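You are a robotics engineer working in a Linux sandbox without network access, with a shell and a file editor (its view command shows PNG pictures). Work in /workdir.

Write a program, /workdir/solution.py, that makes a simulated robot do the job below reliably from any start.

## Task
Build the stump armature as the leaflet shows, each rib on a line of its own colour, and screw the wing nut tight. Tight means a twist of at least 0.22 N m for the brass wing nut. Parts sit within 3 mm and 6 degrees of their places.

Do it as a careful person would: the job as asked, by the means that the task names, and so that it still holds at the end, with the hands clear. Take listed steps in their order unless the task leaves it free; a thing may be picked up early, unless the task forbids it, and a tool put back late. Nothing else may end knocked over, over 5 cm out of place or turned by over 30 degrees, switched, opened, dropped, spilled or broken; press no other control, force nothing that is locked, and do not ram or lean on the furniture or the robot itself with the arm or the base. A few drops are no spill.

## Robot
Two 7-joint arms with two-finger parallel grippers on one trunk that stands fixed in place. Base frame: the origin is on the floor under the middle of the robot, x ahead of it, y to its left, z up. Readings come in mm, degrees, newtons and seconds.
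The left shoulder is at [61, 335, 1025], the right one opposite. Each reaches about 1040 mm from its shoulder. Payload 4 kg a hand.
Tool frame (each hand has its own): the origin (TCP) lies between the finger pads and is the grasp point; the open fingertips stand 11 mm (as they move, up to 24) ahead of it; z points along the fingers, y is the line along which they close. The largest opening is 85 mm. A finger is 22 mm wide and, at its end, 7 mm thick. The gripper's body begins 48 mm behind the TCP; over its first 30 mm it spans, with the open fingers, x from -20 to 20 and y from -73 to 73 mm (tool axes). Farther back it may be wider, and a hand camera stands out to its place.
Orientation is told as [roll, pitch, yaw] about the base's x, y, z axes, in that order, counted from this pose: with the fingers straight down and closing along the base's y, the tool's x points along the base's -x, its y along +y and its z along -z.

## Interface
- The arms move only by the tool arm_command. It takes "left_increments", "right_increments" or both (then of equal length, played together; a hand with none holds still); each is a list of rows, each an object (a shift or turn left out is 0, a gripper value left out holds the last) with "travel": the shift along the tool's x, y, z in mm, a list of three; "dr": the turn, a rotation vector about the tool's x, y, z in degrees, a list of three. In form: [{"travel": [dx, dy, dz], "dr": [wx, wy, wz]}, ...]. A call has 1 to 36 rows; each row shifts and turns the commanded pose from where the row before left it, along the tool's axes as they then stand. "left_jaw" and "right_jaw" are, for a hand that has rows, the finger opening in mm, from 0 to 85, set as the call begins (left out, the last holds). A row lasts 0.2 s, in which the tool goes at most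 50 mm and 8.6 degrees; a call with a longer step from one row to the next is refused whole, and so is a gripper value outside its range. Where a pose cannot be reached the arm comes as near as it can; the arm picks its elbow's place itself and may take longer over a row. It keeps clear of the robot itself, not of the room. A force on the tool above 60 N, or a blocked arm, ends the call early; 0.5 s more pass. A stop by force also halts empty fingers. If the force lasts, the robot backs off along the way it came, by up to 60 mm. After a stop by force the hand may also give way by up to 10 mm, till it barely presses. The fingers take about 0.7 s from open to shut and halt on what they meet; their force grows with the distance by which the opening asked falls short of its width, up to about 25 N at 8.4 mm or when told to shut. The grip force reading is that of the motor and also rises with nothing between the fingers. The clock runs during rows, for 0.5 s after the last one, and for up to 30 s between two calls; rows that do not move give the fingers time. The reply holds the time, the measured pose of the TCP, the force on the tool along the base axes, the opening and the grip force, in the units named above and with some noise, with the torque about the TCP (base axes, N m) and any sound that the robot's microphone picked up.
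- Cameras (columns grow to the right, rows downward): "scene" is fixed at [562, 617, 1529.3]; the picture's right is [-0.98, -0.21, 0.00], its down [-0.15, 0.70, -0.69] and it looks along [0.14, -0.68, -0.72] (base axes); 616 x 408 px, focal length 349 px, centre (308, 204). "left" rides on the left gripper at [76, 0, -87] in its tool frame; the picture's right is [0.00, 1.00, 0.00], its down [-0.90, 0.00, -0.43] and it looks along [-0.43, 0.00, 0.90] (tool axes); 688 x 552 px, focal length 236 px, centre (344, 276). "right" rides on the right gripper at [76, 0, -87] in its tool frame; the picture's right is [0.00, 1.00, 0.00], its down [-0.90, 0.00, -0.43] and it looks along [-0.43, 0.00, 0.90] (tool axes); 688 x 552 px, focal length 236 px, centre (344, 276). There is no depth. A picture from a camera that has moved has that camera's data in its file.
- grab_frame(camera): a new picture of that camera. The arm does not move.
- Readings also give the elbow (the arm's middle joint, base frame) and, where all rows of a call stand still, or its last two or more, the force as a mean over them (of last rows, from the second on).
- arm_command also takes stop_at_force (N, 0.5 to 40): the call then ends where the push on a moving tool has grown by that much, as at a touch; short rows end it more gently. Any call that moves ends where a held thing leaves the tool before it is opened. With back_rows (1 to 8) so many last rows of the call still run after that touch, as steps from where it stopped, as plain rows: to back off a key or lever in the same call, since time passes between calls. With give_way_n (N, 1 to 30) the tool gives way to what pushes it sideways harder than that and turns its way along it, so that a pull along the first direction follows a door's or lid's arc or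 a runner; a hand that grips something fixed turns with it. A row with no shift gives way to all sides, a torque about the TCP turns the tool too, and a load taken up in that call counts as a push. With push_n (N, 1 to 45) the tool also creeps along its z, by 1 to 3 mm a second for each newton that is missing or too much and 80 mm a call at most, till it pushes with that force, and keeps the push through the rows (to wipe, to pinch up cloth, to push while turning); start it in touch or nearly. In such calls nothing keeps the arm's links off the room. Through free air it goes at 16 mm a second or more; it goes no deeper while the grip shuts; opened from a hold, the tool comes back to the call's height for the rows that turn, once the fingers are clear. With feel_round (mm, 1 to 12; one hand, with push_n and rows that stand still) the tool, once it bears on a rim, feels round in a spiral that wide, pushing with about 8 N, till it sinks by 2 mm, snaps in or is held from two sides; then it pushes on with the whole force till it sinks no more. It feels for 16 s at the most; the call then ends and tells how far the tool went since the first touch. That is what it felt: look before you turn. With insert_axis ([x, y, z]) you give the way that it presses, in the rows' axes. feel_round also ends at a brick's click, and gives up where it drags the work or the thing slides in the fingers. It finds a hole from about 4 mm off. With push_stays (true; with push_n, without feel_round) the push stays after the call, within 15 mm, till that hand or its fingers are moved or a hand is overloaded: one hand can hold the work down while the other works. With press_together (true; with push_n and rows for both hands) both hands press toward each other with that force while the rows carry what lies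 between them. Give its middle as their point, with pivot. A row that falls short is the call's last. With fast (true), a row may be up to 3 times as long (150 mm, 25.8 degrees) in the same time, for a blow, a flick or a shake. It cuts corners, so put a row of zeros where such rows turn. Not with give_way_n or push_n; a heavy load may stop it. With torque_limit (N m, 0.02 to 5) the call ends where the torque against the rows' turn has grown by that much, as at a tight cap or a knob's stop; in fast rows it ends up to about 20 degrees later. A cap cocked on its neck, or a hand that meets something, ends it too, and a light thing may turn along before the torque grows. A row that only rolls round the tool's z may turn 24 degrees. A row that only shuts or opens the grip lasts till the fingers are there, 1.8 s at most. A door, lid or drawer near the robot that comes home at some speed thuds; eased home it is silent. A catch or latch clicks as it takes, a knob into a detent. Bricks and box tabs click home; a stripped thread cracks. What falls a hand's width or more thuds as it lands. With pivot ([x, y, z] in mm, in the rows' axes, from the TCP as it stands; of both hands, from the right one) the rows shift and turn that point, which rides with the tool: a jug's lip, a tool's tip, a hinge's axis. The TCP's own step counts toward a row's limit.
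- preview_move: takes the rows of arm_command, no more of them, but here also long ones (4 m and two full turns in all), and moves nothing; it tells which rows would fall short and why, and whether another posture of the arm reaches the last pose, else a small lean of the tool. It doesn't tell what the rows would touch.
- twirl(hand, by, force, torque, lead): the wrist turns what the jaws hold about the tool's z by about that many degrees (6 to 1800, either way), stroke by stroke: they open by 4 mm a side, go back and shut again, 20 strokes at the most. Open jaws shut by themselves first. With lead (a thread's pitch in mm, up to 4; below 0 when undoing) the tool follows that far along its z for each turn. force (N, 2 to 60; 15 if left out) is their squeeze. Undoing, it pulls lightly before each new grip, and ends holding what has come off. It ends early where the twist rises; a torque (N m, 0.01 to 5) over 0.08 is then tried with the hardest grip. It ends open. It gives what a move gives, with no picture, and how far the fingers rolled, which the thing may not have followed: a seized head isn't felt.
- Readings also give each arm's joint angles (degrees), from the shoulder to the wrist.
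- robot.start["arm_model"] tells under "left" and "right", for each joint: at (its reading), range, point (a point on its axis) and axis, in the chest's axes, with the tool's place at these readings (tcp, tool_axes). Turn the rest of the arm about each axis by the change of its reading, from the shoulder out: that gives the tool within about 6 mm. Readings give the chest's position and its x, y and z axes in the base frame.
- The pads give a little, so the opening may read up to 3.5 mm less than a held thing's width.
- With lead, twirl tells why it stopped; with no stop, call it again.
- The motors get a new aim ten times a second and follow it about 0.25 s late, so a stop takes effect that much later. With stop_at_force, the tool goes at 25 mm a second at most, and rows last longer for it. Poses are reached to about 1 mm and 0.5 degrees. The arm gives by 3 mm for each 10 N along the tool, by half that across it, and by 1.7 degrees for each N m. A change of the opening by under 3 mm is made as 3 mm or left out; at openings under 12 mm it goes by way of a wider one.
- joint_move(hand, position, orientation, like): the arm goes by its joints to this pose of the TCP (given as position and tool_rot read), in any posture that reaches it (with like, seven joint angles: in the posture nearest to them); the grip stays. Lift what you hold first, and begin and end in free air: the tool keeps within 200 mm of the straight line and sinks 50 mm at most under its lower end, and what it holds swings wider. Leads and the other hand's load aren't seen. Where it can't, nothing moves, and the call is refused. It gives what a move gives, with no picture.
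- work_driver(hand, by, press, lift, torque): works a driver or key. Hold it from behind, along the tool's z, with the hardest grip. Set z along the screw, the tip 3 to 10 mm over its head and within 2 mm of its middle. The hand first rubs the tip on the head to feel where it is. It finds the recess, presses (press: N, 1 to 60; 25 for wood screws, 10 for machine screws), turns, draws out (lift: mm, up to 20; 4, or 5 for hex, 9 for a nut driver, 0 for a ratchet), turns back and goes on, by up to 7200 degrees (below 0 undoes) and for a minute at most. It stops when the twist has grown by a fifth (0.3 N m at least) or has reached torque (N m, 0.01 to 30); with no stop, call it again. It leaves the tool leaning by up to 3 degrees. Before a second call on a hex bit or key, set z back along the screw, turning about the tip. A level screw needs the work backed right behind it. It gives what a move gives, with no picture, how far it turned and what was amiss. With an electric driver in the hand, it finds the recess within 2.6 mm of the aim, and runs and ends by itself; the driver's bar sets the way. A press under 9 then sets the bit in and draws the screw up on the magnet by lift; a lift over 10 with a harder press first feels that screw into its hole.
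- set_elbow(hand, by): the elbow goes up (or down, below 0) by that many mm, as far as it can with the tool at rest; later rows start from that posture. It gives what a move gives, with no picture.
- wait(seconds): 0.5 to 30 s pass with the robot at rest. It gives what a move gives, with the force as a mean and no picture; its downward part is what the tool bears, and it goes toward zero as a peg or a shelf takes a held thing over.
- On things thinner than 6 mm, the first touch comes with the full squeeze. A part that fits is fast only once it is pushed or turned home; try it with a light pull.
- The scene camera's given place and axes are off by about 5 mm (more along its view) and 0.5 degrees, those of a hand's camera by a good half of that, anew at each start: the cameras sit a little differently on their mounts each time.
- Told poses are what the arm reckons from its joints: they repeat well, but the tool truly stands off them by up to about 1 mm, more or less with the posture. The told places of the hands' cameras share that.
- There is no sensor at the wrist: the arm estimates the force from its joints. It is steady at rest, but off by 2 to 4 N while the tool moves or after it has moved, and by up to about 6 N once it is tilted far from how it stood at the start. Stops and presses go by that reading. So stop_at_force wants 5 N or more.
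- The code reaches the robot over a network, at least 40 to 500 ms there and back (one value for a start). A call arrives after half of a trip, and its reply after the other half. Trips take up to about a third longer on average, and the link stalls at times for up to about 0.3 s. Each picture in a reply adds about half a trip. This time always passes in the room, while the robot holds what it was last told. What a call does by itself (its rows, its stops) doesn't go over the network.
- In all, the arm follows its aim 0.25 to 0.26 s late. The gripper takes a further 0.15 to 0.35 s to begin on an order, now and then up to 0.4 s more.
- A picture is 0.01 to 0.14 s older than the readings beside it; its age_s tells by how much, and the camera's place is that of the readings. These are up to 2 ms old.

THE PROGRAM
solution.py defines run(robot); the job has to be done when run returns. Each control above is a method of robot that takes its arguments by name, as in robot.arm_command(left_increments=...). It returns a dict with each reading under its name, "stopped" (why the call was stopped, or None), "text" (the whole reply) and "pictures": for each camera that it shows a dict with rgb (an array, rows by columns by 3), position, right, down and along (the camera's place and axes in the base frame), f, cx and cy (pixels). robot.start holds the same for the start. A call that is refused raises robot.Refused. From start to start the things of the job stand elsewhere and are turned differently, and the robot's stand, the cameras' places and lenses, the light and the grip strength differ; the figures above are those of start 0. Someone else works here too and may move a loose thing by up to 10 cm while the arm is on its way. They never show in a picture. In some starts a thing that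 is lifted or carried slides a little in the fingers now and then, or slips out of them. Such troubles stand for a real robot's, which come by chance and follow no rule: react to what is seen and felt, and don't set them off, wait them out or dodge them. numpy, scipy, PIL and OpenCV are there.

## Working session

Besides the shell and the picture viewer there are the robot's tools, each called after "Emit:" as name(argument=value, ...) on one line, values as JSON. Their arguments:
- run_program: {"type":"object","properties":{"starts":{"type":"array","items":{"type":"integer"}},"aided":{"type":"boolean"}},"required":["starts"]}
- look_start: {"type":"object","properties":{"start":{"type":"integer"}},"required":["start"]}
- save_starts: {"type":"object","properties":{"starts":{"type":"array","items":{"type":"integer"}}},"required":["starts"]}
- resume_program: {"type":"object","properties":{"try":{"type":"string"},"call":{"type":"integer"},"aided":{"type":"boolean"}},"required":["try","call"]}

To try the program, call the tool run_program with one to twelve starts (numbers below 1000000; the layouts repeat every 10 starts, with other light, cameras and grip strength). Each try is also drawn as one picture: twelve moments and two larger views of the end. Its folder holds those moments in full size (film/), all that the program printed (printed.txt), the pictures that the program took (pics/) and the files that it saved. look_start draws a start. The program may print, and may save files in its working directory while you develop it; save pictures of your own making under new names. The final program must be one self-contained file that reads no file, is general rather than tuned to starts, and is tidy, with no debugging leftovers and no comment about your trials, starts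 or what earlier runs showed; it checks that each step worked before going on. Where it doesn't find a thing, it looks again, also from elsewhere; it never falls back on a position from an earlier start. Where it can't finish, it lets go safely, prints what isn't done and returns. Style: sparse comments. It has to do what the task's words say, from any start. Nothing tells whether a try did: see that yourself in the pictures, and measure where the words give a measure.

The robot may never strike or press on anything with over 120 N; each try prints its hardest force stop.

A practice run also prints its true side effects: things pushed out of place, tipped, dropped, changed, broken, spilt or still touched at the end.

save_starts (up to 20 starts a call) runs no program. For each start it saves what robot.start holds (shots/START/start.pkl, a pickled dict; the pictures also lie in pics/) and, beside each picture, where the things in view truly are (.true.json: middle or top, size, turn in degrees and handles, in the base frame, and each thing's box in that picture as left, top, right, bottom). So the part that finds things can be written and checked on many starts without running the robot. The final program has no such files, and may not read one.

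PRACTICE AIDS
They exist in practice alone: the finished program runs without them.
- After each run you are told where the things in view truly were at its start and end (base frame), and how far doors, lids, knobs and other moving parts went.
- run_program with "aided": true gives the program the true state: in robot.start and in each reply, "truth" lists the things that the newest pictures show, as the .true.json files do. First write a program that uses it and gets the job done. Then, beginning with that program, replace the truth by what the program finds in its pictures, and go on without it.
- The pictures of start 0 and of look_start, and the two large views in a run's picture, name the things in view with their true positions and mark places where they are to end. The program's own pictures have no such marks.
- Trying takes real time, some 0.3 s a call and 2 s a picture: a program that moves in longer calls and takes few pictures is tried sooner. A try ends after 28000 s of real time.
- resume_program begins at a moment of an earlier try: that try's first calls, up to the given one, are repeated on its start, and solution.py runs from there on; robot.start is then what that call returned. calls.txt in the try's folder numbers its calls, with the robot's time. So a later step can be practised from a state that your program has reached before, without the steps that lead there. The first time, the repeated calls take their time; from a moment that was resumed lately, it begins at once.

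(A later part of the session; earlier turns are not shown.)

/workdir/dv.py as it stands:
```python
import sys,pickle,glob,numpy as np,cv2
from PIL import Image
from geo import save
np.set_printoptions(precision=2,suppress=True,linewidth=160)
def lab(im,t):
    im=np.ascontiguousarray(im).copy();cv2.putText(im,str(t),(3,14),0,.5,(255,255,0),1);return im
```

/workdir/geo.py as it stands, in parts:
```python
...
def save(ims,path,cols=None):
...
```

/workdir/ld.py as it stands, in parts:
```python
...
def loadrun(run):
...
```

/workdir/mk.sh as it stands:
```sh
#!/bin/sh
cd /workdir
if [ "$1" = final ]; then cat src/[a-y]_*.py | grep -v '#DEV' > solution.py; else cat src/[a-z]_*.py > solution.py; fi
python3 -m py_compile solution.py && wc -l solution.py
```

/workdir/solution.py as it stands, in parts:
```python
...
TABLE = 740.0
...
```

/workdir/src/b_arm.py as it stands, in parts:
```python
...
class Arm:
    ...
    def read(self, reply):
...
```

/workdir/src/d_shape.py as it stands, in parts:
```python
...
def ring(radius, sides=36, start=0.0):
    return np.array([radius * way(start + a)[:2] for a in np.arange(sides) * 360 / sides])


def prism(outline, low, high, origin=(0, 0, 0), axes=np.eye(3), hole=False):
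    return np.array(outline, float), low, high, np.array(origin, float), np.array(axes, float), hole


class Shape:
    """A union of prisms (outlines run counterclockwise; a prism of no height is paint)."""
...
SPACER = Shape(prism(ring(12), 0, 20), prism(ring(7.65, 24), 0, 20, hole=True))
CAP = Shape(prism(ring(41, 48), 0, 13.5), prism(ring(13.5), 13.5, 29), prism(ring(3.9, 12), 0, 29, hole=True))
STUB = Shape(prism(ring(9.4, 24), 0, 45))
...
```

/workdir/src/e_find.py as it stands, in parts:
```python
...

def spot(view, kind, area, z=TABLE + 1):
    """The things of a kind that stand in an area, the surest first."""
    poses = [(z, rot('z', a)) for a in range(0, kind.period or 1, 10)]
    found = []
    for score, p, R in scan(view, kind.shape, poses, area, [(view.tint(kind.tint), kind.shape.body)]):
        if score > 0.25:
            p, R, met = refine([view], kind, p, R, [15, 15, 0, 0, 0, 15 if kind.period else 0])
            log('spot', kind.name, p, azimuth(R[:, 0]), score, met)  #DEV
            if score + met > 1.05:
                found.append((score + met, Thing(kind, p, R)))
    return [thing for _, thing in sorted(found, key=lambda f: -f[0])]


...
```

```bash
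cd /workdir; cat src/j_job.py src/y_explore.py src/z_dev.py ld.py
```

```text
# ---------------------------------------------------------------- the job

class Job:
    LEAN = 55
    LOOKOUTS = {'left': [(620, 220, 10), (780, 240, 35), (620, 40, 25)],
                'right': [(560, -340, 10), (680, -420, 25), (620, -150, 25)]}
    AREAS = {'left': (505, 1000, -20, 470), 'right': (505, 900, -620, -200)}
    KINDS = {'left': (SPACERS, LARGE_DISC, SMALL_DISC, CROWN), 'right': ()}

    def __init__(self, robot):
        self.robot = robot
        self.left, self.right = Arm(robot, 'left'), Arm(robot, 'right')
        self.loose, self.built = [], []

    def park(self, arm):
        arm.travel(np.array([500.0, 380 * arm.sign, 1060]), tool(0, 10))

    def lookouts(self, arm):
        for x, y, tilt in self.LOOKOUTS[arm.side]:
            arm.travel(np.array([x, y, 1000.0]), tool(0, tilt), jaw=85 if arm.width < 60 else None)
            yield arm.look()

    def learn_base(self, arm):
        """Find the base and, from several sides of it, how the camera sits on the hand."""
        for view in self.lookouts(arm):
            if seen := spot_base(view):
                break
        else:
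            raise Failed('the base was not found')
        (p, R), views, az = seen, [view], arm.facing(seen[0])
        for turn, tilt, back in ((-40 * arm.sign, 35, 70), (0, 25, 110), (40 * arm.sign, 45, 60)):
            arm.travel(at(p, 990) - back * way(az + turn), tool(az + turn, tilt))
            views.append(arm.look())
        p, R, _ = fit(LINES, views, at(p, DECK), R, [30, 30, 0, 0, 0, 30], (8, 5, 3, 2), arm=arm)
        p, R, met = fit(LINES, views, p, R, [30, 30, 6, 0, 0, 30], (5, 4, 3, 2, 2), arm=arm, pads=True)
        if met < 0.6:
            raise Failed('the base was not seen clearly')
        arm.base, arm.yaw = p, azimuth(R[:, 0])
        log('base', p, arm.yaw, met, arm.mount)  #DEV
        self.note(arm, view)

    def note(self, arm, view):
        """Bring the list of loose things up to date with a view."""
        self.loose = [t for t in self.loose if t.kind not in self.KINDS[arm.side] or not view.sees(t.cloud).all()]
        for kind in self.KINDS[arm.side]:
            for thing in spot(view, kind, self.AREAS[arm.side]):
                self.loose = [t for t in self.loose if norm(t.middle - thing.middle) > 15] + [thing]

    def find(self, arm, kind):
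        views = self.lookouts(arm)
        while not (things := [t for t in self.loose if t.kind is kind]):
            if not (view := next(views, None)):
                raise Failed(f'no {kind.name} was found')
            self.note(arm, view)
        return things

    def cost(self, arm, p, R, opening, but=None):
        """How awkward a pose of the hand is, for the arm and for the things round it."""
        clouds = [t.cloud for t in self.loose + self.built if t is not but and norm(t.middle - p) < 350]
        gap = clearance(p, R, opening, np.concatenate(clouds + [arm.base + FIXED]))
        return arm.strain(p, R) + max(0, 12 - gap) ** 2 / 16 + 100 * (gap < 1)

    def hub_grasps(self, arm, thing):
        kind = thing.kind
        for az in np.arange(30, 390, 60) + thing.yaw if kind.period else np.arange(0, 360, 10):
            if abs(wrap(az - arm.facing(thing.p))) < 95:
                yield thing.p + (kind.floor + 24) * UP - 12 * way(az), tool(az, self.LEAN)

    def fetch(self, arm, kind, grasps):
        """Take a thing of a kind with the easiest of its grasps and lift it a little."""
        opening = kind.span + 13
        choices = [(self.cost(arm, p, R, opening, t) + abs(wrap(azimuth(R[:, 0]) - arm.facing(p))) / 60, t, p, R)
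                   for t in self.find(arm, kind) for p, R in grasps(arm, t)]
        cost, thing, p, R = min(choices, key=lambda c: c[0])
        log('fetch', kind.name, thing.p, azimuth(R[:, 0]), cost)  #DEV
        arm.travel(p + 50 * UP - 20 * unit(at(R[:, 0], 0)), R, max(900, arm.aim[2] - 60), jaw=50)
        view = arm.look()
        self.loose.remove(thing)
        seen = spot(view, kind, around(thing.p, 10))
        if not seen:
            self.loose = [t for t in self.loose if t.kind is not kind]
            raise Again(f'the {kind.name} has been moved')
        thing = seen[0]
        show(view, [(kind.shape, thing.p, thing.R)], 'pre')  #DEV
        p, R = min(grasps(arm, thing), key=lambda g: norm(unspin(g[1] @ R.T)))
        arm.go((p + 28 * UP, R), jaw=opening)
        if not arm.go(p, stop_at_force=8):
            arm.go(arm.aim + 60 * UP)
            raise Again(f'the fingers met something at the {kind.name}')
        arm.grip(0)
        if abs(arm.width - kind.span) > 4:
            arm.grip(opening)
            arm.go(arm.aim + 60 * UP)
            raise Again(f'the {kind.name} was not gripped')
        arm.held = Thing(kind, arm.R.T @ (thing.p - arm.p) * [1, 0, 1], arm.R.T @ thing.R)
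        arm.go(p + 30 * UP)

    def in_hand(self, arm):
        """See how the held thing sits in the fingers now."""
        view, held = arm.look(), arm.held
        p, R = arm.p + arm.R @ held.p, arm.R @ held.R
        slack = [8, 2, 8, 8, 10, 8] if held.kind.period else [8, 2, 8, 2, 10, 2]
        q, Q, met = refine([view], held.kind, p, R, slack, arm.R, (8, 5, 3, 2, 2))
        log('held', arm.R.T @ (q - p), arm.R.T @ unspin(Q @ R.T), met, 'axis', Q[:, 2] * 57.3)  #DEV
        show(view, [(held.kind.shape, q, Q)], 'held %.2f' % met)  #DEV
        held.p, held.R = arm.R.T @ (q - arm.p), arm.R.T @ Q

    def stack(self, kind, level):
        arm = self.left
        self.fetch(arm, kind, self.hub_grasps)
        self.in_hand(arm)
        held, az = arm.held, arm.facing(arm.base)

        def axes():
            T = tool(az, self.LEAN)
            return rot('z', wrap(arm.yaw - azimuth(T @ held.R[:, 0]), 60) if kind.period else 0) @ T

        T = axes()
        over = at(arm.base, TIP + 22) - T @ held.p
        arm.travel(over, T, over[2])
        self.in_hand(arm)
        az = azimuth(T[:, 0])
        T = axes()
        seat = arm.base + level * UP
        arm.settle(at(seat, TIP + 5) - T @ held.p, T)
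        arm.go(seat - 6 * UP - T @ held.p, stop_at_force=9)
        log('seat', arm.p + arm.R @ held.p - seat)  #DEV
        arm.go(arm.aim + 3 * UP) if not arm.stopped else None
        arm.grip(kind.span + 20)
        arm.go(arm.aim + 6 * UP, arm.aim + 14 * UP - 45 * way(az), at(arm.aim - 45 * way(az), 980))
        view = arm.look()
        q, Q, met = fit(kind.shape, [view], seat, rot('z', arm.yaw), [3, 3, 15, 0, 0, 10])
        log('placed', q - seat, azimuth(Q[:, 0]) - arm.yaw, met)  #DEV
        show(view, [(kind.shape, q, Q)], 'placed %.2f' % met)  #DEV
        self.built.append(Thing(kind, seat, Q))

    def attempt(self, step, *args):
        for _ in range(5):
            try:
                return step(*args)
            except Again as trouble:
                log('AGAIN', trouble)  #DEV
                print('Again:', trouble)
        raise Failed('a step kept failing')

    def prepare(self):
        for arm in (self.left, self.right):
            if arm.p[2] < 1040:
                arm.go(at(arm.p, 1060))
        self.park(self.left)
        self.learn_base(self.right)
        self.park(self.right)
        self.learn_base(self.left)
        save_state(self)  #DEV

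    def build(self):
        self.prepare()
        if truth(self.robot, 'base')[0]['centre'][:2] == EXPLORE: return explore(self)  #DEV
        for level, disc in ((0, LARGE_DISC), (44, SMALL_DISC), (88, SMALL_DISC)):
            self.attempt(self.stack, SPACERS, level)
            self.attempt(self.stack, disc, level + 20)
        self.park(self.left)


FIXED = np.array([r * way(a) + z * UP for r, z in ((108, 0), (90, 0), (70, 0)) for a in range(0, 360, 4)]
                 + [z * UP for z in range(0, 167, 5)])


def run(robot):
    try:
        Job(robot).build()
    except Failed as trouble:
        print('Not done:', trouble)
    finally:  #DEV
        dump()  #DEV
EXPLORE=[655.0, -108.0]
def explore(job):
    L,A=job.left,job.right
    def eye(): L.travel(np.array([480,30,985.]),tool(-90,85),1000)
    job.fetch(L,CROWN,job.hub_grasps);job.in_hand(L);back=L.aim,L.aim_R
    L.travel(np.array([480,60,1060.]),tool(-90,55),1000);L.go((np.array([480,60,1080.]),tool(-90,125)))
    A.travel(np.array([480,-20,1000.]),tool(90,85),1050);A.look()
    A.go([480,-40,1000]);L.go((np.array([480,60,1080.]),tool(-90,100)));A.look()
    A.go([480,-150,1040]);job.park(A)
    L.go((np.array([480,60,1060.]),tool(-90,55)));L.travel(*back,950);L.go(L.aim-31*UP,stop_at_force=6);L.grip(85)
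    eye()
    A.travel(np.array([700,-410,1000.]),tool(0,25),1000);A.look()
    for name,u in (('red',39),('blue',36)):
        t=max(truth(job.robot,name),key=lambda t:t['centre'][1]);az=t['yaw']
        p=at(t['centre'],746+108)+(37-u)*way(az);T=tool(az,15)
        A.travel(p+45*UP,T,960,jaw=40);A.look()
        A.go(p+20*UP,jaw=26);A.go(p,stop_at_force=8);A.grip(0);A.look();A.go(p+45*UP);A.look();A.go(p+140*UP-15*way(az))
        A.go((np.array([480,-50,1120.]),tool(0,15)));L.look();A.look()
        if A.width<3: continue
        A.go((p+140*UP-15*way(az),T),p+60*UP);A.go(p-3*UP,stop_at_force=6);A.grip(26);A.go(A.aim+110*UP)
    t=truth(job.robot,'stub')[0];p=at(t['centre'],741+45+3)
    A.travel(p+60*UP,tool(0,0),960,jaw=40);A.look();A.go(p,stop_at_force=8);A.grip(0);A.go(at(p,1000))
    A.go((np.array([480,-60,1080.]),tool(90,80)));L.look();A.go((np.array([480,-60,1090.]),tool(90,10)));L.look()
    A.go((at(p,1000),tool(0,0)),p+10*UP);A.go(p-3*UP,stop_at_force=6);A.grip(60);A.go(A.aim+60*UP)
    A.travel(np.array([560,-400,900.]),tool(0,15),900);v=A.look()
    H=scan(v,SPACER,[(741,np.eye(3))],(510,700,-520,-300),[(np.clip((-v.cool-.25-np.maximum(v.warm-.05,0))/.1,0,1),SPACER.body*[.5,.5,.5])],1)
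    c=H[0][1]
    for az,t in ((0,20),(60,60),(-50,60),(0,60)):
        A.travel(at(c,830)-(40 if t<30 else 70)*way(az),tool(az,t),900);A.look()
    A.travel(at(c,830),tool(0,0),900,jaw=60);A.go(at(c,768),stop_at_force=8);A.grip(0);A.look();A.go(at(c,1000))
    A.go((np.array([480,-60,1080.]),tool(90,80)));L.look();A.go((np.array([480,-60,1090.]),tool(90,10)));L.look()


import pickle,time as _time
from PIL import Image as _Image
_LOG=open('log.txt','w');_V=[];_IM=[];_T=[0]
def log(*a):
    print('%.0f'%_T[0],*[np.round(x,1).tolist() if isinstance(x,np.ndarray) else round(float(x),2) if isinstance(x,(float,np.floating)) else x for x in a],file=_LOG,flush=True)
def trace(s,what,p,R,opt=None):
    e=unspin(s.R@R.T);_T[0]=s.reply['t']
    log('  ',s.side[0],what,np.round(p,1),'err',s.p-p,e,'F',s.force,'w',s.width,s.joints.round().astype(int).tolist(),opt or '',(s.stopped or '')[:110], s.reply.get('sound','') or '')
def keep(v,arm):
    v.n=len(_V);_V.append((arm.side,v.p,v.R,v.width,arm.mount.copy(),arm.wood,_T[0]))
def show(v,items,text,half=None):
    sh,p,R=items[0];c=p+R@sh.middle
    half=half or max(25,0.75*v.f*norm(sh.points.max(0)-sh.points.min(0))*.85/max(60,(c-v.C)@v.M[:,2]))
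    sc=240/(2*half);x0,y0=np.round(v.project(c)-half)
    M=np.array([[sc,0,-x0*sc+(sc-1)/2],[0,sc,-y0*sc+(sc-1)/2]])
    im=cv2.warpAffine((np.clip(np.clip(v.rgb,0,9)**.7/1.35,0,1)*255).astype(np.uint8),M,(240,240),flags=cv2.INTER_CUBIC)
    for sh,p,R in items:
        P,_=sh.edges(v,p,R)
        for q in np.round(v.project(p+P@R.T)@M[:,:2].T+M[:,2]).astype(int):
            if 0<=q[0]<240 and 0<=q[1]<240: im[q[1],q[0]]=(0,255,0)
    cv2.putText(im,'%d %s'%(v.n,text),(2,12),0,.42,(255,0,0),1);_IM.append(im)
def dump():
    pickle.dump(_V,open('views.pkl','wb'))
    for j in range(0,len(_IM),32):
        ims=_IM[j:j+32];W=np.zeros((240*((len(ims)+7)//8),240*8,3),np.uint8)
        for k,i in enumerate(ims): W[240*(k//8):240*(k//8+1),240*(k%8):240*(k%8+1)]=i
        _Image.fromarray(W).save('fits%d.jpg'%(j//32),quality=88)
def truth(robot,name,rep=None):
    return [t for t in (rep or robot.start).get('truth',[]) if name in t['name']]
def save_state(job):
    pickle.dump({a.side:(a.mount,a.wood,a.base,a.yaw) for a in (job.left,job.right)},open('state.pkl','wb'))
from dv import *
import glob as _g
for _f in sorted(_g.glob('/workdir/src/[a-y]_*.py')): exec(compile(open(_f).read(),_f,'exec'))
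class FA:
    def __init__(s,side): s.side=side;s.mount=np.zeros(6);s.wood=None
def load(path):
    LOG,tr=pickle.load(open(path,'rb'))[:2]
    arms={'left':FA('left'),'right':FA('right')};out=[]
    for side,pic,p,R,w,tag in LOG:
        a=arms[side];a.p,a.R,a.width=p,R,w
        v=View(pic,a);v.tag=tag;v.side=side;v.raw=pic['rgb'];v.arm=a;out.append(v)
    return out,tr,arms
S6=[10,11,12,13,14,15,16,18]
def T(tr,name): return [t for t in tr if name in t['name']]
def pick(vs,side,tag): return [v for v in vs if v.side==side and v.tag.startswith(tag)]
def u8(x,lo,hi): return (np.clip((x-lo)/(hi-lo),0,1)*255).astype(np.uint8)
def overlay(v,items,half=None,sc=4,c=None,size=None):
    c=items[0][1]+items[0][2]@items[0][0].points.mean(0) if c is None else c
    uv=v.project(c);half=half or 50
    x0,y0=np.round(uv-half).astype(int)
    if size: sc=size/(2*half)
    M=np.array([[sc,0,-x0*sc+(sc-1)/2],[0,sc,-y0*sc+(sc-1)/2]])
    im=cv2.warpAffine(u8(np.clip(v.rgb,0,9)**.7,0,1.35),M,(int(2*half*sc),)*2,flags=cv2.INTER_CUBIC)
    for sh,p,R in items:
        P,_=sh.edges(v,p,R)
        if len(P)==0: continue
        for q in v.project(p+P@R.T)@M[:,:2].T+M[:,2]: cv2.circle(im,tuple(np.round(q).astype(int).tolist()),1,(0,255,0),-1)
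    return im
def loadc(s):
    vs,tr,arms=load('runs/006_start%d/log.pkl'%s)
    B=T(tr,'base')[0];b=at(B['centre'],764)
    for side in ('left','right'):
        V=pick(vs,side,'base')+pick(vs,side,'survey')[:1]
        p,R,q=fit(LINES,V,b,rot('z',B['yaw']),[30,30,0,0,0,30],(8,5,3,2),arm=arms[side])
        p,R,q=fit(LINES,V,p,R,[30,30,2,0,0,30],(8,6,4,3,2,2),arm=arms[side],pads=True)
        for v in vs:
            if v.side==side: v.remount(arms[side].mount);v.free=v.past_hand(v.free.shape)
        arms[side].base=p,R,q
    return vs,tr,arms
def loadrun(run):
    import geo,os
    d=glob.glob('/workdir/runs/%s*'%run)[0]
    meta=pickle.load(open(d+'/views.pkl','rb'))
    files=[f for f in sorted(glob.glob(d+'/pics/*.png'),key=lambda f:int(os.path.basename(f).split('_')[0])) if not os.path.basename(f).startswith('000') and 'scene' not in f][-len(meta):]
    st=pickle.load(open(d+'/state.pkl','rb')) if os.path.exists(d+'/state.pkl') else {}
    class L:
        def __len__(s): return len(meta)
        def __getitem__(s,i):
            side,p,R,w,mount,wood,t=meta[i][:7]
            a=FA(side);a.p,a.R,a.width,a.mount,a.wood=p,R,w,st[side][0] if side in st else mount,wood
            if side in st: a.base,a.yaw=st[side][2:4]
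            pic=geo.cam(files[i]);v=View(pic,a);v.raw=pic['rgb'];v.arm=a;v.side=side;v.t=t;v.n=i;v.file=files[i];return v
    return L()
def log(*a): pass
def show(*a,**k): pass
```

```bash
cd /workdir; cat dv.py geo.py kin.py mont.py; cat runs/009_start0/log.txt | head -120
```

```text
import sys,pickle,glob,numpy as np,cv2
from PIL import Image
from geo import save
np.set_printoptions(precision=2,suppress=True,linewidth=160)
def lab(im,t):
    im=np.ascontiguousarray(im).copy();cv2.putText(im,str(t),(3,14),0,.5,(255,255,0),1);return im
import numpy as np, json, pickle
from PIL import Image
def cam(path):
    c=json.load(open(path.replace('.png','.json')))
    for k in ('position','right','down','along'): c[k]=np.array(c[k],float)
    c['rgb']=np.array(Image.open(path).convert('RGB'))
    return c
def ray(c,u,v):
    d=c['along']+c['right']*(u-c['cx'])/c['f']+c['down']*(v-c['cy'])/c['f']
    return d/np.linalg.norm(d)
def onz(c,u,v,z):
    d=ray(c,u,v); return c['position']+d*(z-c['position'][2])/d[2]
def proj(c,P):
    q=np.asarray(P,float)-c['position']
    w=q@c['along']
    return np.stack([c['cx']+c['f']*(q@c['right'])/w,c['cy']+c['f']*(q@c['down'])/w],-1)
def tri(obs):
    A=np.zeros((3,3));b=np.zeros(3)
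    for c,u,v in obs:
        d=ray(c,u,v);M=np.eye(3)-np.outer(d,d);A+=M;b+=M@c['position']
    return np.linalg.solve(A,b)
import cv2
def plane_view(c,O,ex,ey,w,h,s):
    # w,h in mm, s px/mm; image centre = O, right = ex, down = ey
    u=(np.arange(int(w*s))+.5)/s-w/2;v=(np.arange(int(h*s))+.5)/s-h/2
    P=np.array(O,float)+u[None,:,None]*np.array(ex,float)+v[:,None,None]*np.array(ey,float)
    q=(proj(c,P)-0.5).astype(np.float32)
    return cv2.remap(c['rgb'],q[...,0],q[...,1],cv2.INTER_CUBIC)
def grid(im,w,h,s,step=10,o=(0,0),sg=(1,1)):
    im=im.copy();ov=im.copy()
    for k in range(-100,101):
        x=int(round((k*step+w/2)*s));y=int(round((k*step+h/2)*s))
        cv2.line(ov,(x,0),(x,im.shape[0]),(0,255,255),1);cv2.line(ov,(0,y),(im.shape[1],y),(0,255,255),1)
    im=cv2.addWeighted(im,.7,ov,.3,0)
    for k in range(-100,101):
        x=int(round((k*step+w/2)*s));y=int(round((k*step+h/2)*s))
        cv2.putText(im,str(round(o[0]+sg[0]*k*step)),(x+1,10),0,.35,(255,255,0),1);cv2.putText(im,str(round(o[1]+sg[1]*k*step)),(1,y-1),0,.35,(255,255,0),1)
    return im
def top(c,x,y,z,w,s,step=10):
    return grid(plane_view(c,[x,y,z],[0,1,0],[1,0,0],w,w,s),w,w,s,step,(y,x))
def save(ims,path,cols=None):
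    cols=cols or len(ims)
    h=max(i.shape[0] for i in ims);w=max(i.shape[1] for i in ims)
    W=np.zeros((h*((len(ims)+cols-1)//cols),w*cols,3),np.uint8)
    for k,i in enumerate(ims):
        if i.ndim==2:i=np.stack([i]*3,-1)
        W[h*(k//cols):h*(k//cols)+i.shape[0],w*(k%cols):w*(k%cols)+i.shape[1]]=i
    Image.fromarray(W).save(path)
import numpy as np,pickle
from scipy.spatial.transform import Rotation as Rot
class Kin:
    def __init__(s,start,side):
        m=start['arm_model'][side]
        s.q0=np.radians(m['at']);s.lim=np.radians(m['range'])
        A=np.array(start['chest axes']).T;c=np.array(start['chest position'])
        s.pt=np.array(m['point'])@A.T+c;s.ax=np.array(m['axis'])@A.T
        s.ax/=np.linalg.norm(s.ax,axis=1)[:,None]
        s.p0=A@np.array(m['tcp'])+c;s.R0=A@np.array(m['tool_axes']).T
    def fk(s,q):
        R=np.eye(3);t=np.zeros(3);P=[];A=[]
        for i in range(7):
            P.append(R@s.pt[i]+t);A.append(R@s.ax[i])
            Ri=Rot.from_rotvec(s.ax[i]*(q[i]-s.q0[i])).as_matrix()
            t=R@(s.pt[i]-Ri@s.pt[i])+t;R=R@Ri
        return R@s.p0+t,R@s.R0,np.array(P),np.array(A)
import sys,glob
from PIL import Image,ImageDraw
def mont(files,out,cols=3,scale=1.0,crop=None):
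    ims=[Image.open(f).convert('RGB') for f in files]
    if crop: ims=[i.crop(crop) for i in ims]
    w,h=int(max(i.width for i in ims)*scale),int(max(i.height for i in ims)*scale)
    W=Image.new('RGB',(w*cols,h*((len(ims)+cols-1)//cols)))
    for k,(i,f) in enumerate(zip(ims,files)):
        i=i.resize((int(i.width*scale),int(i.height*scale)),Image.LANCZOS)
        ImageDraw.Draw(i).text((3,3),f.split('/')[-1],fill=(255,255,0))
        W.paste(i,(w*(k%cols),h*(k//cols)))
    W.save(out)
if __name__=='__main__':
    a=sys.argv
    crop=None if a[4]=='-' else tuple(int(x) for x in a[4].split(','))
    mont(a[5:],a[1],int(a[2]),float(a[3]),crop)
8    l jump [500.0, 380.0, 1060.0] err [-0.1, 0.5, 0.2] [-0.2, -0.1, -0.0] F [0.1, -1.0, -1.0] w 85.2 [-7, 11, 1, 92, -2, 67, 9]   
16    r jump [560.0, -340.0, 1000.0] err [0.2, -0.1, -0.6] [0.1, 0.1, 0.1] F [0.3, -0.1, -0.2] w 85.2 [-2, 21, 0, 90, 0, 59, 2]   
22    r jump [638.6, -170.2, 990.0] err [-0.7, -0.2, -0.6] [-0.2, 0.1, -0.2] F [-0.2, -2.7, 1.8] w 85.2 [0, 30, -1, 88, -39, 50, 81]   
28    r jump [570.4, -147.0, 990.0] err [0.3, -0.3, -0.2] [0.2, -0.0, 0.3] F [0.3, -0.5, -0.4] w 85.2 [20, 19, 1, 100, -1, 36, 2]   
35    r jump [617.5, -89.0, 990.0] err [0.1, 0.5, 0.2] [-0.1, 0.0, 0.0] F [1.0, -0.3, -1.2] w 85.2 [43, 31, 2, 94, 57, 47, -99]   
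35 base [673.8, -112.2, 764.4] 39.19 0.96 [-1.5, -0.0, 1.2, -0.4, 0.2, 0.0]
42    r jump [500.0, -380.0, 1060.0] err [0.0, -0.2, -0.1] [-0.2, -0.2, 0.1] F [1.4, -1.3, -0.6] w 85.2 [-9, 11, -2, 92, -1, 66, 8]   
45    l jump [620.0, 220.0, 1000.0] err [-0.1, -0.3, -0.3] [0.2, 0.1, -0.1] F [0.3, -0.6, -0.9] w 85.2 [12, 31, -1, 74, 3, 65, -14]   
51    l jump [656.2, -44.6, 990.0] err [-0.3, -0.1, -0.3] [-0.2, -0.0, -0.1] F [-1.7, -2.0, -1.7] w 85.2 [18, 43, -3, 64, -32, 56, 70]   
56    l jump [584.1, -48.1, 990.0] err [-0.1, -0.2, -0.3] [-0.0, 0.3, -0.1] F [-1.2, -1.2, -1.2] w 85.2 [35, 32, -1, 79, 0, 44, 0]   
62    l jump [613.4, -116.8, 990.0] err [0.2, -0.1, 0.2] [0.1, 0.3, -0.2] F [-0.3, -0.4, 0.1] w 85.2 [55, 42, 2, 71, 49, 51, -84]   
62 base [672.2, -112.9, 764.5] 39.03 0.92 [-0.2, -0.3, -0.4, -0.2, 0.0, 0.1]
62 spot spacer [717.5, 264.5, 741.0] 0.0 0.6 0.9
62 spot spacer [666.1, 358.0, 741.0] 0.0 0.59 0.96
62 spot spacer [705.5, 210.8, 741.0] 0.0 0.52 0.97
62 spot large disc [609.7, 103.9, 741.0] 32.13 0.52 0.87
62 spot small disc [779.1, 89.5, 741.0] 27.57 0.47 0.93
62 spot small disc [605.7, 262.6, 741.0] 5.08 0.43 0.9
62 spot small disc [609.8, 104.1, 741.0] 32.19 0.26 0.56
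62 spot cap [832.9, 236.0, 741.0] 0.0 0.53 0.64
62 fetch spacer [666.1, 358.0, 741.0] 0.0 0.09
72    l jump [634.1, 358.0, 930.0] err [-0.0, 0.2, 0.1] [0.0, 0.2, -0.0] F [-0.2, -1.4, -1.0] w 85.2 [-5, 28, 0, 129, 9, -32, -4]   
74    l play [634.1, 358.0, 815.0] err [0.1, 0.2, 0.4] [0.0, 0.1, -0.1] F [1.3, -0.8, -0.7] w 50.4 [-4, 48, 2, 130, 6, -53, -2]   
74 spot spacer [665.3, 358.9, 741.0] 0.0 0.74 0.98
76    l play [653.3, 358.9, 793.0] err [-0.2, -0.3, -0.6] [0.0, 0.2, -0.0] F [-0.4, -0.4, -0.5] w 37.2 [-4, 52, 2, 126, 6, -53, -2]   
78    l play [653.3, 358.9, 765.0] err [0.0, -0.1, 0.2] [0.0, 0.1, -0.1] F [0.4, 0.4, -0.5] w 37.2 [-4, 56, 2, 125, 6, -56, -2] {'stop_at_force': 8}  
80    l play [653.3, 358.9, 765.0] err [-0.2, -0.2, 0.4] [0.1, -0.4, -0.0] F [0.6, -0.6, 0.2] w 23.6 [-4, 57, 2, 126, 6, -58, -1]   
81    l play [653.3, 358.9, 795.0] err [-0.1, 0.4, -0.1] [0.1, -0.3, -0.1] F [0.7, -0.4, -0.9] w 23.6 [-4, 52, 2, 126, 6, -54, -2]   
81 held [0.8, 0.2, 1.5] [-0.0, 0.4, -0.0] 0.96 axis [-0.3, -0.1, 57.3]
84    l play [653.2, 359.1, 975.7] err [0.5, -0.2, 0.4] [-0.0, 0.2, -0.0] F [0.6, -0.8, -0.4] w 23.6 [-7, 23, -2, 122, 10, -20, -6]   
87    l jump [661.1, -104.7, 975.7] err [0.2, 0.2, -0.2] [0.1, 0.1, 0.1] F [0.2, -0.4, -1.7] w 23.6 [36, 37, 0, 94, -1, -6, 1]   
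87 held [-0.4, -0.1, 0.7] [-0.0, 0.4, -0.1] 0.91 axis [-0.2, 0.3, 57.3]
88    l play [660.8, -104.6, 959.4] err [-0.6, 0.0, 0.2] [0.1, 0.1, 0.1] F [-0.7, -2.0, -2.5] w 23.6 [36, 38, 0, 96, -1, -9, 1]   
90    l play [660.8, -104.6, 959.4] err [0.5, 0.3, 0.2] [0.1, 0.1, 0.1] F [-0.7, -1.9, -2.1] w 23.6 [35, 38, 0, 95, -1, -9, 1]   
97    l play [660.8, -104.6, 783.9] err [1.3, -1.3, 5.6] [-0.4, -0.5, -0.0] F [-0.9, 0.3, 5.1] w 23.6 [35, 58, -1, 97, -1, -31, 1] {'stop_at_force': 9}  
97 seat [1.5, -1.4, -0.3]
99    l play [660.8, -104.6, 786.9] err [1.3, -1.4, 2.6] [-0.3, -0.4, -0.0] F [0.4, -0.4, 1.9] w 23.6 [35, 58, -1, 97, -1, -30, 1]   
100    l play [661.9, -105.8, 789.1] err [-1.0, 0.6, -2.6] [0.1, 0.1, -0.0] F [0.1, -0.7, -1.4] w 43.6 [35, 58, -1, 97, -1, -30, 1]   
103    l play [625.5, -79.4, 980.0] err [-0.4, 0.3, -2.2] [0.2, 0.2, 0.1] F [-0.2, -1.4, -1.1] w 43.6 [35, 32, -1, 104, -2, -11, 2]   
103 placed [0.3, -0.1, -0.3] 0.02 0.77
103 fetch large disc [609.7, 103.9, 741.0] 2.13 0.91
108    l jump [577.8, 102.7, 918.1] err [-0.1, 0.9, 0.3] [-0.1, -0.0, -0.2] F [0.9, -1.0, 0.1] w 43.6 [43, 32, 2, 124, -61, -39, 26]   
110    l play [577.8, 102.7, 823.5] err [0.1, 0.2, -0.6] [-0.1, -0.1, -0.1] F [0.7, -0.2, 0.0] w 49.6 [41, 47, -1, 124, -48, -50, 8]   
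110 spot large disc [609.1, 103.9, 741.0] 32.13 0.45 0.86
112    l play [597.1, 103.5, 801.5] err [0.2, 0.4, 0.2] [0.1, 0.1, -0.0] F [-0.2, -0.6, 0.1] w 39.6 [38, 51, -2, 121, -46, -50, 8]   
114    l play [597.1, 103.5, 773.5] err [-0.3, -0.3, 0.2] [0.0, 0.1, 0.1] F [-0.2, 0.1, -0.1] w 39.6 [38, 55, -2, 120, -44, -53, 5] {'stop_at_force': 8}  
116    l play [597.1, 103.5, 773.5] err [-0.6, -0.4, 0.1] [-0.0, 0.0, -0.0] F [0.1, 0.0, -0.1] w 24.8 [38, 55, -2, 120, -44, -53, 5]   
117    l play [597.1, 103.5, 803.5] err [-0.5, 0.1, -0.6] [0.1, 0.2, -0.0] F [0.9, 0.0, -1.2] w 24.8 [38, 50, -2, 121, -46, -50, 8]   
117 held [0.2, 0.0, 1.8] [-0.2, 0.4, -0.1] 0.92 axis [-0.3, 0.0, 57.3]
120    l play [596.9, 103.6, 984.5] err [-0.5, -0.6, 0.2] [-0.1, -0.0, 0.0] F [0.0, -0.1, -1.8] w 24.8 [48, 24, 11, 118, -78, -29, 46]   
120 REFUSED [663.2, -101.8, 984.5] [47.9, 24.2, 10.9, 117.5, -77.6, -29.4, 46.3] [28.0, 37.6, 0.0, 91.0, -94.2, 18.6, 108.1]
120 REFUSED [663.2, -101.8, 984.5] [47.9, 24.2, 10.9, 117.5, -77.6, -29.4, 46.3] [28.0, 37.6, 0.0, 91.0, 85.8, -18.6, -71.9]
120 REFUSED [663.2, -101.8, 984.5] [47.9, 24.2, 10.9, 117.5, -77.6, -29.4, 46.3] [13.8, 39.4, -23.1, 91.0, -85.0, 6.5, 107.7]
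120 REFUSED [663.2, -101.8, 984.5] [47.9, 24.2, 10.9, 117.5, -77.6, -29.4, 46.3] [42.3, 39.4, 23.1, 91.0, -99.9, 30.7, 104.5]
124    l play [663.2, -101.8, 984.5] err [0.0, -0.3, 0.2] [-0.2, 0.1, 0.2] F [-0.3, -2.0, -1.5] w 24.8 [8, 43, -34, 90, -14, 1, 42]   
124 held [-0.1, 0.0, 0.3] [0.0, 0.4, -0.0] 0.91 axis [-0.3, 0.9, 57.3]
126    l play [663.1, -101.6, 967.7] err [-0.2, 0.1, 0.1] [0.0, 0.1, -0.1] F [-0.4, -1.5, -2.5] w 24.8 [7, 44, -35, 91, -13, -1, 42]   
133    l play [663.1, -101.6, 812.2] err [0.9, -0.9, 5.5] [-0.1, -0.3, -0.2] F [-1.2, -1.8, 4.9] w 24.8 [4, 64, -40, 94, -5, -18, 48] {'stop_at_force': 9}  
133 seat [1.0, -1.0, -0.4]
134    l play [663.1, -101.6, 815.2] err [0.9, -0.9, 2.6] [-0.1, -0.2, -0.2] F [0.2, -2.9, 1.8] w 24.8 [4, 64, -40, 94, -5, -18, 48]   
136    l play [663.9, -102.4, 817.4] err [0.1, -0.0, 0.2] [-0.0, -0.0, 0.1] F [-0.2, -1.0, -2.1] w 47.2 [5, 64, -40, 94, -5, -18, 48]   
139    l play [635.5, -67.4, 980.0] err [-0.7, 0.5, -2.1] [0.0, 0.1, -0.0] F [0.7, -1.1, -1.8] w 47.2 [0, 41, -40, 99, -11, -4, 42]   
139 placed [0.5, 0.1, -1.3] -0.22 0.84
139 fetch spacer [705.5, 210.8, 741.0] 0.0 0.61
142    l jump [673.5, 210.8, 918.2] err [-0.4, 0.1, 1.0] [-0.3, -0.2, -0.0] F [0.9, -0.8, -0.5] w 47.2 [18, 34, 0, 119, -30, -30, 16]   
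144    l play [673.5, 210.8, 815.0] err [-0.6, 0.3, 0.2] [-0.2, -0.2, 0.1] F [1.4, -0.5, -0.2] w 50.4 [16, 49, -3, 120, -22, -46, 8]   
144 spot spacer [704.7, 210.9, 741.0] 0.0 0.71 0.97
146    l play [692.7, 210.9, 793.0] err [-0.1, 0.2, 0.0] [0.3, -0.0, 0.0] F [0.2, -1.2, 0.2] w 37.2 [16, 53, -2, 116, -22, -45, 8]   
148    l play [692.7, 210.9, 765.0] err [0.0, -0.7, -0.2] [0.1, -0.0, 0.0] F [-0.6, -0.1, -0.8] w 37.2 [16, 57, -3, 115, -21, -48, 6] {'stop_at_force': 8}  
150    l play [692.7, 210.9, 765.0] err [0.0, -0.5, 0.3] [0.1, -0.0, 0.0] F [-0.4, 0.0, -0.7] w 23.2 [16, 57, -3, 115, -21, -48, 6]   
151    l play [692.7, 210.9, 795.0] err [-0.5, -0.1, -0.7] [0.1, -0.0, 0.0] F [0.0, -0.6, -0.1] w 23.2 [16, 53, -2, 116, -22, -45, 8]   
151 held [1.2, 0.0, 1.9] [-0.0, 0.7, -0.0] 0.88 axis [-0.6, 0.0, 57.3]
153    l play [692.4, 210.9, 975.4] err [0.6, -0.7, 0.5] [0.0, 0.1, -0.1] F [0.6, -0.1, -1.4] w 23.2 [25, 28, 11, 113, -37, -16, 22]   
156    l jump [660.7, -104.6, 975.4] err [-0.4, -0.6, 0.1] [-0.1, 0.2, 0.0] F [-0.4, -0.6, -1.7] w 23.2 [35, 37, -1, 95, -3, -6, 4]   
156 held [-0.3, 0.0, 0.4] [-0.0, -0.0, -0.0] 0.85 axis [-0.1, 0.7, 57.3]
158    l play [660.6, -104.5, 958.8] err [0.7, -0.3, 0.7] [-0.2, 0.1, 0.1] F [0.4, -0.2, -1.4] w 23.2 [35, 38, -2, 95, -3, -9, 4]   
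159    l play [660.6, -104.5, 958.8] err [-0.0, -0.2, -0.0] [-0.2, 0.1, 0.1] F [0.2, -0.3, -1.5] w 23.2 [35, 38, -2, 95, -3, -9, 4]   
165    l play [660.6, -104.5, 827.3] err [1.2, -0.5, 5.7] [-0.1, -0.5, -0.0] F [0.6, -3.0, 6.0] w 23.2 [36, 52, 0, 98, 0, -26, 0] {'stop_at_force': 9}  
165 seat [1.4, -0.6, -0.2]
166    l play [660.6, -104.5, 830.3] err [1.2, -0.6, 2.7] [-0.0, -0.5, -0.0] F [1.2, -2.7, 3.2] w 23.2 [36, 52, 0, 98, 0, -26, 0]   
169    l play [661.6, -105.0, 832.6] err [0.2, 0.0, 0.2] [0.1, -0.0, 0.1] F [-0.3, -1.4, -0.8] w 44.0 [36, 52, 0, 98, 0, -26, 0]   
171    l play [625.2, -78.6, 980.0] err [-0.4, 0.9, -2.2] [0.4, 0.4, 0.1] F [0.0, -0.1, -1.8] w 44.0 [36, 32, 0, 104, 0, -10, 1]   
171 placed [0.4, 0.5, -2.0] 0.09 0.79
171 fetch small disc [779.1, 89.5, 741.0] -2.43 0.72
176    l jump [747.1, 90.9, 918.1] err [0.2, 0.0, 0.1] [-0.3, -0.1, 0.0] F [-0.7, -0.2, 1.1] w 44.0 [29, 43, 2, 97, -60, -22, 42]   
178    l play [747.1, 90.9, 823.5] err [0.2, -0.1, 0.1] [0.2, -0.0, 0.1] F [0.3, -0.2, 1.0] w 50.0 [24, 54, -6, 97, -46, -34, 30]   
178 spot small disc [778.7, 89.7, 741.0] 27.68 0.52 0.81
180    l play [766.7, 90.2, 801.5] err [-0.6, 0.4, -0.1] [-0.1, 0.1, 0.2] F [1.2, -1.4, 0.7] w 40.0 [23, 58, -6, 93, -44, -33, 29]   
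182    l play [766.7, 90.2, 773.5] err [0.5, -0.0, -0.4] [-0.1, 0.1, -0.0] F [1.5, 0.4, 0.2] w 40.0 [23, 61, -6, 92, -42, -35, 27] {'stop_at_force': 8}  
184    l play [766.7, 90.2, 773.5] err [0.5, -0.2, 0.3] [-0.1, 0.1, -0.0] F [1.6, 0.3, 0.3] w 24.8 [23, 61, -6, 92, -42, -35, 27]   
185    l play [766.7, 90.2, 803.5] err [0.0, -0.5, 0.6] [-0.1, 0.1, -0.0] F [0.2, -1.1, -1.3] w 24.8 [24, 57, -5, 93, -45, -32, 29]   
185 held [0.5, 0.0, 1.6] [0.3, 0.6, -0.2] 0.79 axis [-0.5, -0.1, 57.3]
188    l play [766.7, 90.0, 984.3] err [0.3, 0.0, -0.4] [-0.1, 0.0, 0.1] F [0.2, -0.4, -1.2] w 24.8 [35, 39, 14, 90, -96, -12, 75]   
188 REFUSED [664.0, -102.7, 984.3] [35.4, 38.6, 14.1, 90.1, -95.6, -12.5, 75.3] [27.9, 37.8, 0.0, 90.7, -93.4, 19.0, 107.5]
188 REFUSED [664.0, -102.7, 984.3] [35.4, 38.6, 14.1, 90.1, -95.6, -12.5, 75.3] [13.8, 39.6, -23.1, 90.7, -82.7, 6.9, 105.6]
188 REFUSED [664.0, -102.7, 984.3] [35.4, 38.6, 14.1, 90.1, -95.6, -12.5, 75.3] [27.9, 37.8, 0.0, 90.7, 86.6, -19.0, -72.5]
188 REFUSED [664.0, -102.7, 984.3] [35.4, 38.6, 14.1, 90.1, -95.6, -12.5, 75.3] [42.1, 39.6, 23.1, 90.7, -99.4, 31.0, 104.3]
193    l play [664.0, -102.7, 984.3] err [-0.1, 0.2, -0.4] [0.3, -0.2, 0.1] F [0.0, -1.1, -1.5] w 24.8 [8, 42, -33, 90, -31, 1, 58]   
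193 held [-0.1, 0.0, 0.3] [-0.1, 0.3, -0.1] 0.93 axis [-0.7, 0.4, 57.3]
194    l play [663.9, -102.5, 967.5] err [-0.3, -0.5, -0.5] [-0.4, 0.1, -0.5] F [-0.8, -1.4, -1.6] w 24.8 [6, 46, -37, 91, -29, -1, 60]   
196    l play [663.9, -102.5, 967.5] err [-0.4, 0.5, 0.6] [0.1, -0.1, 0.1] F [-0.4, -0.8, -2.0] w 24.8 [7, 45, -36, 91, -30, -2, 59]   
197    l play [663.9, -102.5, 967.5] err [-0.4, 0.4, 0.1] [0.0, -0.0, -0.1] F [-0.6, -1.1, -2.1] w 24.8 [6, 45, -36, 91, -30, -1, 59]   
202    l play [663.9, -102.5, 856.0] err [0.6, -0.9, 5.6] [-0.2, -0.4, 0.0] F [-1.0, -1.9, 5.6] w 24.8 [2, 61, -45, 94, -22, -16, 65] {'stop_at_force': 9}  
202 seat [0.8, -1.0, -0.3]
203    l play [663.9, -102.5, 859.0] err [0.9, -0.9, 2.6] [-0.1, -0.1, -0.1] F [-0.6, -1.8, 2.6] w 24.8 [2, 60, -45, 94, -22, -15, 64]   
205    l play [664.7, -103.3, 861.2] err [0.1, -0.0, 0.3] [-0.0, -0.0, 0.1] F [-0.1, -2.0, -1.7] w 47.2 [2, 60, -45, 94, -22, -15, 64]   
208    l play [636.5, -68.2, 980.0] err [-0.7, -0.6, -2.0] [-0.1, 0.0, 0.0] F [-0.1, -1.7, -2.7] w 47.2 [-1, 42, -43, 99, -27, -4, 59]   
208 placed [0.8, -0.2, -1.1] -0.02 0.82
208 fetch spacer [717.5, 264.5, 741.0] -30.0 1.13
214    l jump [689.8, 280.5, 918.3] err [0.0, 0.1, 0.1] [0.2, -0.1, 0.0] F [-0.8, -1.3, -0.9] w 47.2 [-12, 37, -2, 111, 67, -34, -36]   
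216    l play [689.8, 280.5, 815.0] err [0.4, -0.9, -0.4] [0.1, -0.2, -0.2] F [1.1, -1.0, -1.2] w 50.0 [-9, 50, 2, 112, 52, -44, -17]   
216 spot spacer [717.3, 265.6, 741.0] 0.0 0.77 0.97
218    l play [706.9, 271.6, 793.0] err [0.1, -0.1, 0.1] [0.2, -0.1, 0.0] F [-0.6, -0.4, -1.2] w 37.2 [-8, 54, 2, 109, 50, -44, -17]   
220    l play [706.9, 271.6, 765.0] err [-0.6, 0.1, -0.4] [0.1, -0.1, 0.0] F [-0.9, -1.0, -0.8] w 37.2 [-8, 58, 2, 108, 47, -46, -14] {'stop_at_force': 8}  
222    l play [706.9, 271.6, 765.0] err [-0.6, 0.2, 0.0] [0.0, 0.5, -0.1] F [-0.8, -1.0, -1.2] w 23.2 [-8, 58, 2, 108, 48, -45, -14]   
223    l play [706.9, 271.6, 795.0] err [-0.0, 0.6, 0.4] [-0.1, 0.3, 0.1] F [0.2, -0.9, -1.4] w 23.2 [-8, 54, 2, 109, 51, -44, -18]   
223 held [0.6, -0.0, 2.3] [-0.1, 0.8, -0.1] 0.9 axis [-0.6, 0.6, 57.3]
226    l play [706.9, 271.9, 975.8] err [-0.1, -0.1, 0.0] [-0.0, 0.1, 0.1] F [0.2, -1.0, -2.1] w 23.2 [-14, 32, -8, 105, 84, -28, -55]   
233    l jump [660.0, -104.1, 975.8] err [0.8, 0.7, 0.8] [-0.2, -0.0, -0.1] F [-0.3, -0.5, -2.5] w 23.2 [35, 37, 0, 95, 4, -7, -3]   
233 held [-0.2, 0.1, 0.3] [-0.0, -0.0, -0.1] 0.87 axis [-0.8, 0.8, 57.3]
```

View /workdir/start0/pics/000_scene.png

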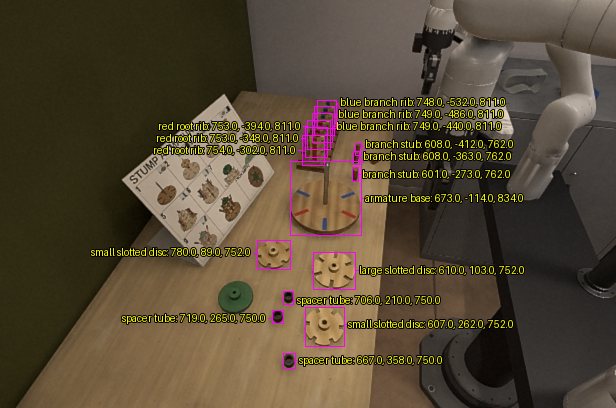

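```bash
cd /workdir; python3 - <<'E'
import re
def sub(f,a,b):
    s=open(f).read(); assert a in s,(f,a); open(f,'w').write(s.replace(a,b))
sub('src/d_shape.py',"CAP = Shape(prism(ring(41, 48), 0, 13.5), prism(ring(13.5), 13.5, 29), prism(ring(3.9, 12), 0, 29, hole=True))","CAP = Shape(prism(ring(42.9, 48), 0, 12.5), prism(ring(13.4), 12.5, 28.5), prism(ring(3.9, 12), 0, 28.5, hole=True))")
sub('src/e_find.py',"z=TABLE + 1","z=TABLE")
sub('src/j_job.py',"[30, 30, 6, 0, 0, 30], (5, 4, 3, 2, 2), arm=arm, pads=True","[30, 30, 2, 0, 0, 30], (8, 6, 4, 3, 2, 2), arm=arm, pads=True")
E
cat runs/009_start1/log.txt | tail -12; ./mk.sh
```

```text
57 spot spacer [618.3, 358.3, 741.0] 0.0 0.51 0.97
57 spot spacer [673.5, 215.2, 741.0] 0.0 0.47 0.98
57 spot large disc [625.2, 97.2, 741.0] 27.82 0.57 0.86
57 spot large disc [577.2, 254.1, 741.0] 49.24 0.3 0.43
57 spot large disc [769.2, 108.4, 741.0] 51.01 0.25 0.43
57 spot small disc [769.1, 108.4, 741.0] 50.9 0.54 0.9
57 spot small disc [577.5, 254.0, 741.0] 49.21 0.51 0.89
57 spot cap [839.3, 273.8, 741.0] 0.0 0.52 0.69
57 fetch cap [839.3, 273.8, 741.0] 0.0 0.2
68    l jump [807.3, 273.8, 930.0] err [-0.2, -0.4, -0.3] [-0.3, 0.1, 0.0] F [-1.5, 1.7, 2.2] w 85.1 [6, 42, -1, 95, -24, -13, 20]   
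69    l play [807.3, 273.8, 828.5] err [0.2, -0.6, 0.0] [-0.1, -0.2, 0.0] F [-3.1, 0.8, 1.6] w 50.5 [2, 54, -6, 96, -18, -26, 17]   
69 spot cap [838.8, 274.4, 741.0] 0.0 0.42 0.47
841 solution.py
```

Emit:
run_program(starts=[1], aided=true)

```text
start 1: the program ran to its end; ended at 261 s after 125 calls; force stops 0; side effects: ar nut is still touched; picture: runs/010_start1/film.png
truly, at the start (base frame, mm): armature base middle [655.0, -108.0, 834.0], turned -84.0 degrees; large slotted disc middle [626.0, 96.0, 752.0], turned -92.0 degrees; spacer tube middle [674.0, 215.0, 750.0], turned -106.0 degrees; small slotted disc middle [578.0, 253.0, 752.0], turned -71.0 degrees; spacer tube middle [731.0, 220.0, 750.0], turned -98.0 degrees; small slotted disc middle [770.0, 108.0, 752.0], turned -69.0 degrees; spacer tube middle [618.0, 358.0, 750.0], turned -96.0 degrees; red root rib middle [769.0, -291.0, 811.0], turned -4.0 degrees; blue branch rib middle [756.0, -429.0, 811.0], turned -4.0 degrees; red root rib middle [765.0, -337.0, 811.0], turned -4.0 degrees; blue branch rib middle [752.0, -474.0, 811.0], turned -4.0 degrees; red root rib middle [762.0, -383.0, 811.0], turned -4.0 degrees; blue branch rib middle [749.0, -520.0, 811.0], turned -4.0 degrees; branch stub middle [582.0, -258.0, 762.0], turned -97.0 degrees; branch stub middle [632.0, -302.0, 762.0], turned -120.0 degrees; branch stub middle [662.0, -403.0, 762.0], turned -64.0 degrees
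truly, at the end (base frame, mm): armature base middle [655.0, -108.0, 834.0], turned -84.0 degrees; large slotted disc middle [626.0, 96.0, 752.0], turned -92.0 degrees; spacer tube middle [674.0, 215.0, 750.0], turned -106.0 degrees; small slotted disc middle [578.0, 253.0, 752.0], turned -71.0 degrees; spacer tube middle [731.0, 220.0, 750.0], turned -98.0 degrees; small slotted disc middle [770.0, 108.0, 752.0], turned -69.0 degrees; red root rib middle [771.0, -291.0, 811.0], turned -4.0 degrees; blue branch rib middle [756.0, -428.0, 811.0], turned -4.0 degrees; red root rib middle [765.0, -337.0, 811.0], turned -4.0 degrees; blue branch rib middle [752.0, -474.0, 811.0], turned -4.0 degrees; red root rib middle [762.0, -383.0, 811.0], turned -4.0 degrees; blue branch rib middle [749.0, -520.0, 811.0], turned -4.0 degrees; branch stub middle [581.0, -257.0, 762.0], turned -97.0 degrees; branch stub middle [632.0, -302.0, 762.0], turned -120.0 degrees; branch stub middle [662.0, -403.0, 762.0], turned -64.0 degrees; crown ring middle [842.0, 277.0, 754.0], turned -89.0 degrees
```

```bash
cd /workdir; ls runs/010_start1/pics | grep png | tr '\n' ' '; python3 - <<'E'
from ld import *
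L=loadrun('010_start1')
ims=[]
for i in range(8,len(L)):
    v=L[i]; ims.append(lab(cv2.resize(v.raw,(344,276),interpolation=cv2.INTER_AREA),'%d %s'%(i,v.side)))
save(ims,'v/a.png',6)
E
```

```text
000_left.png 000_right.png 000_scene.png 006_right.png 009_right.png 012_right.png 015_right.png 019_left.png 022_left.png 024_left.png 027_left.png 031_left.png 037_left.png 046_right.png 049_right.png 065_right.png 068_right.png 073_right.png 075_right.png 079_left.png 080_right.png 088_right.png 093_right.png 095_right.png 098_left.png 099_right.png 108_right.png 114_left.png 116_left.png 124_right.png 126_right.png 131_right.png 135_right.png 140_right.png 147_right.png 151_left.png 153_left.png 
```

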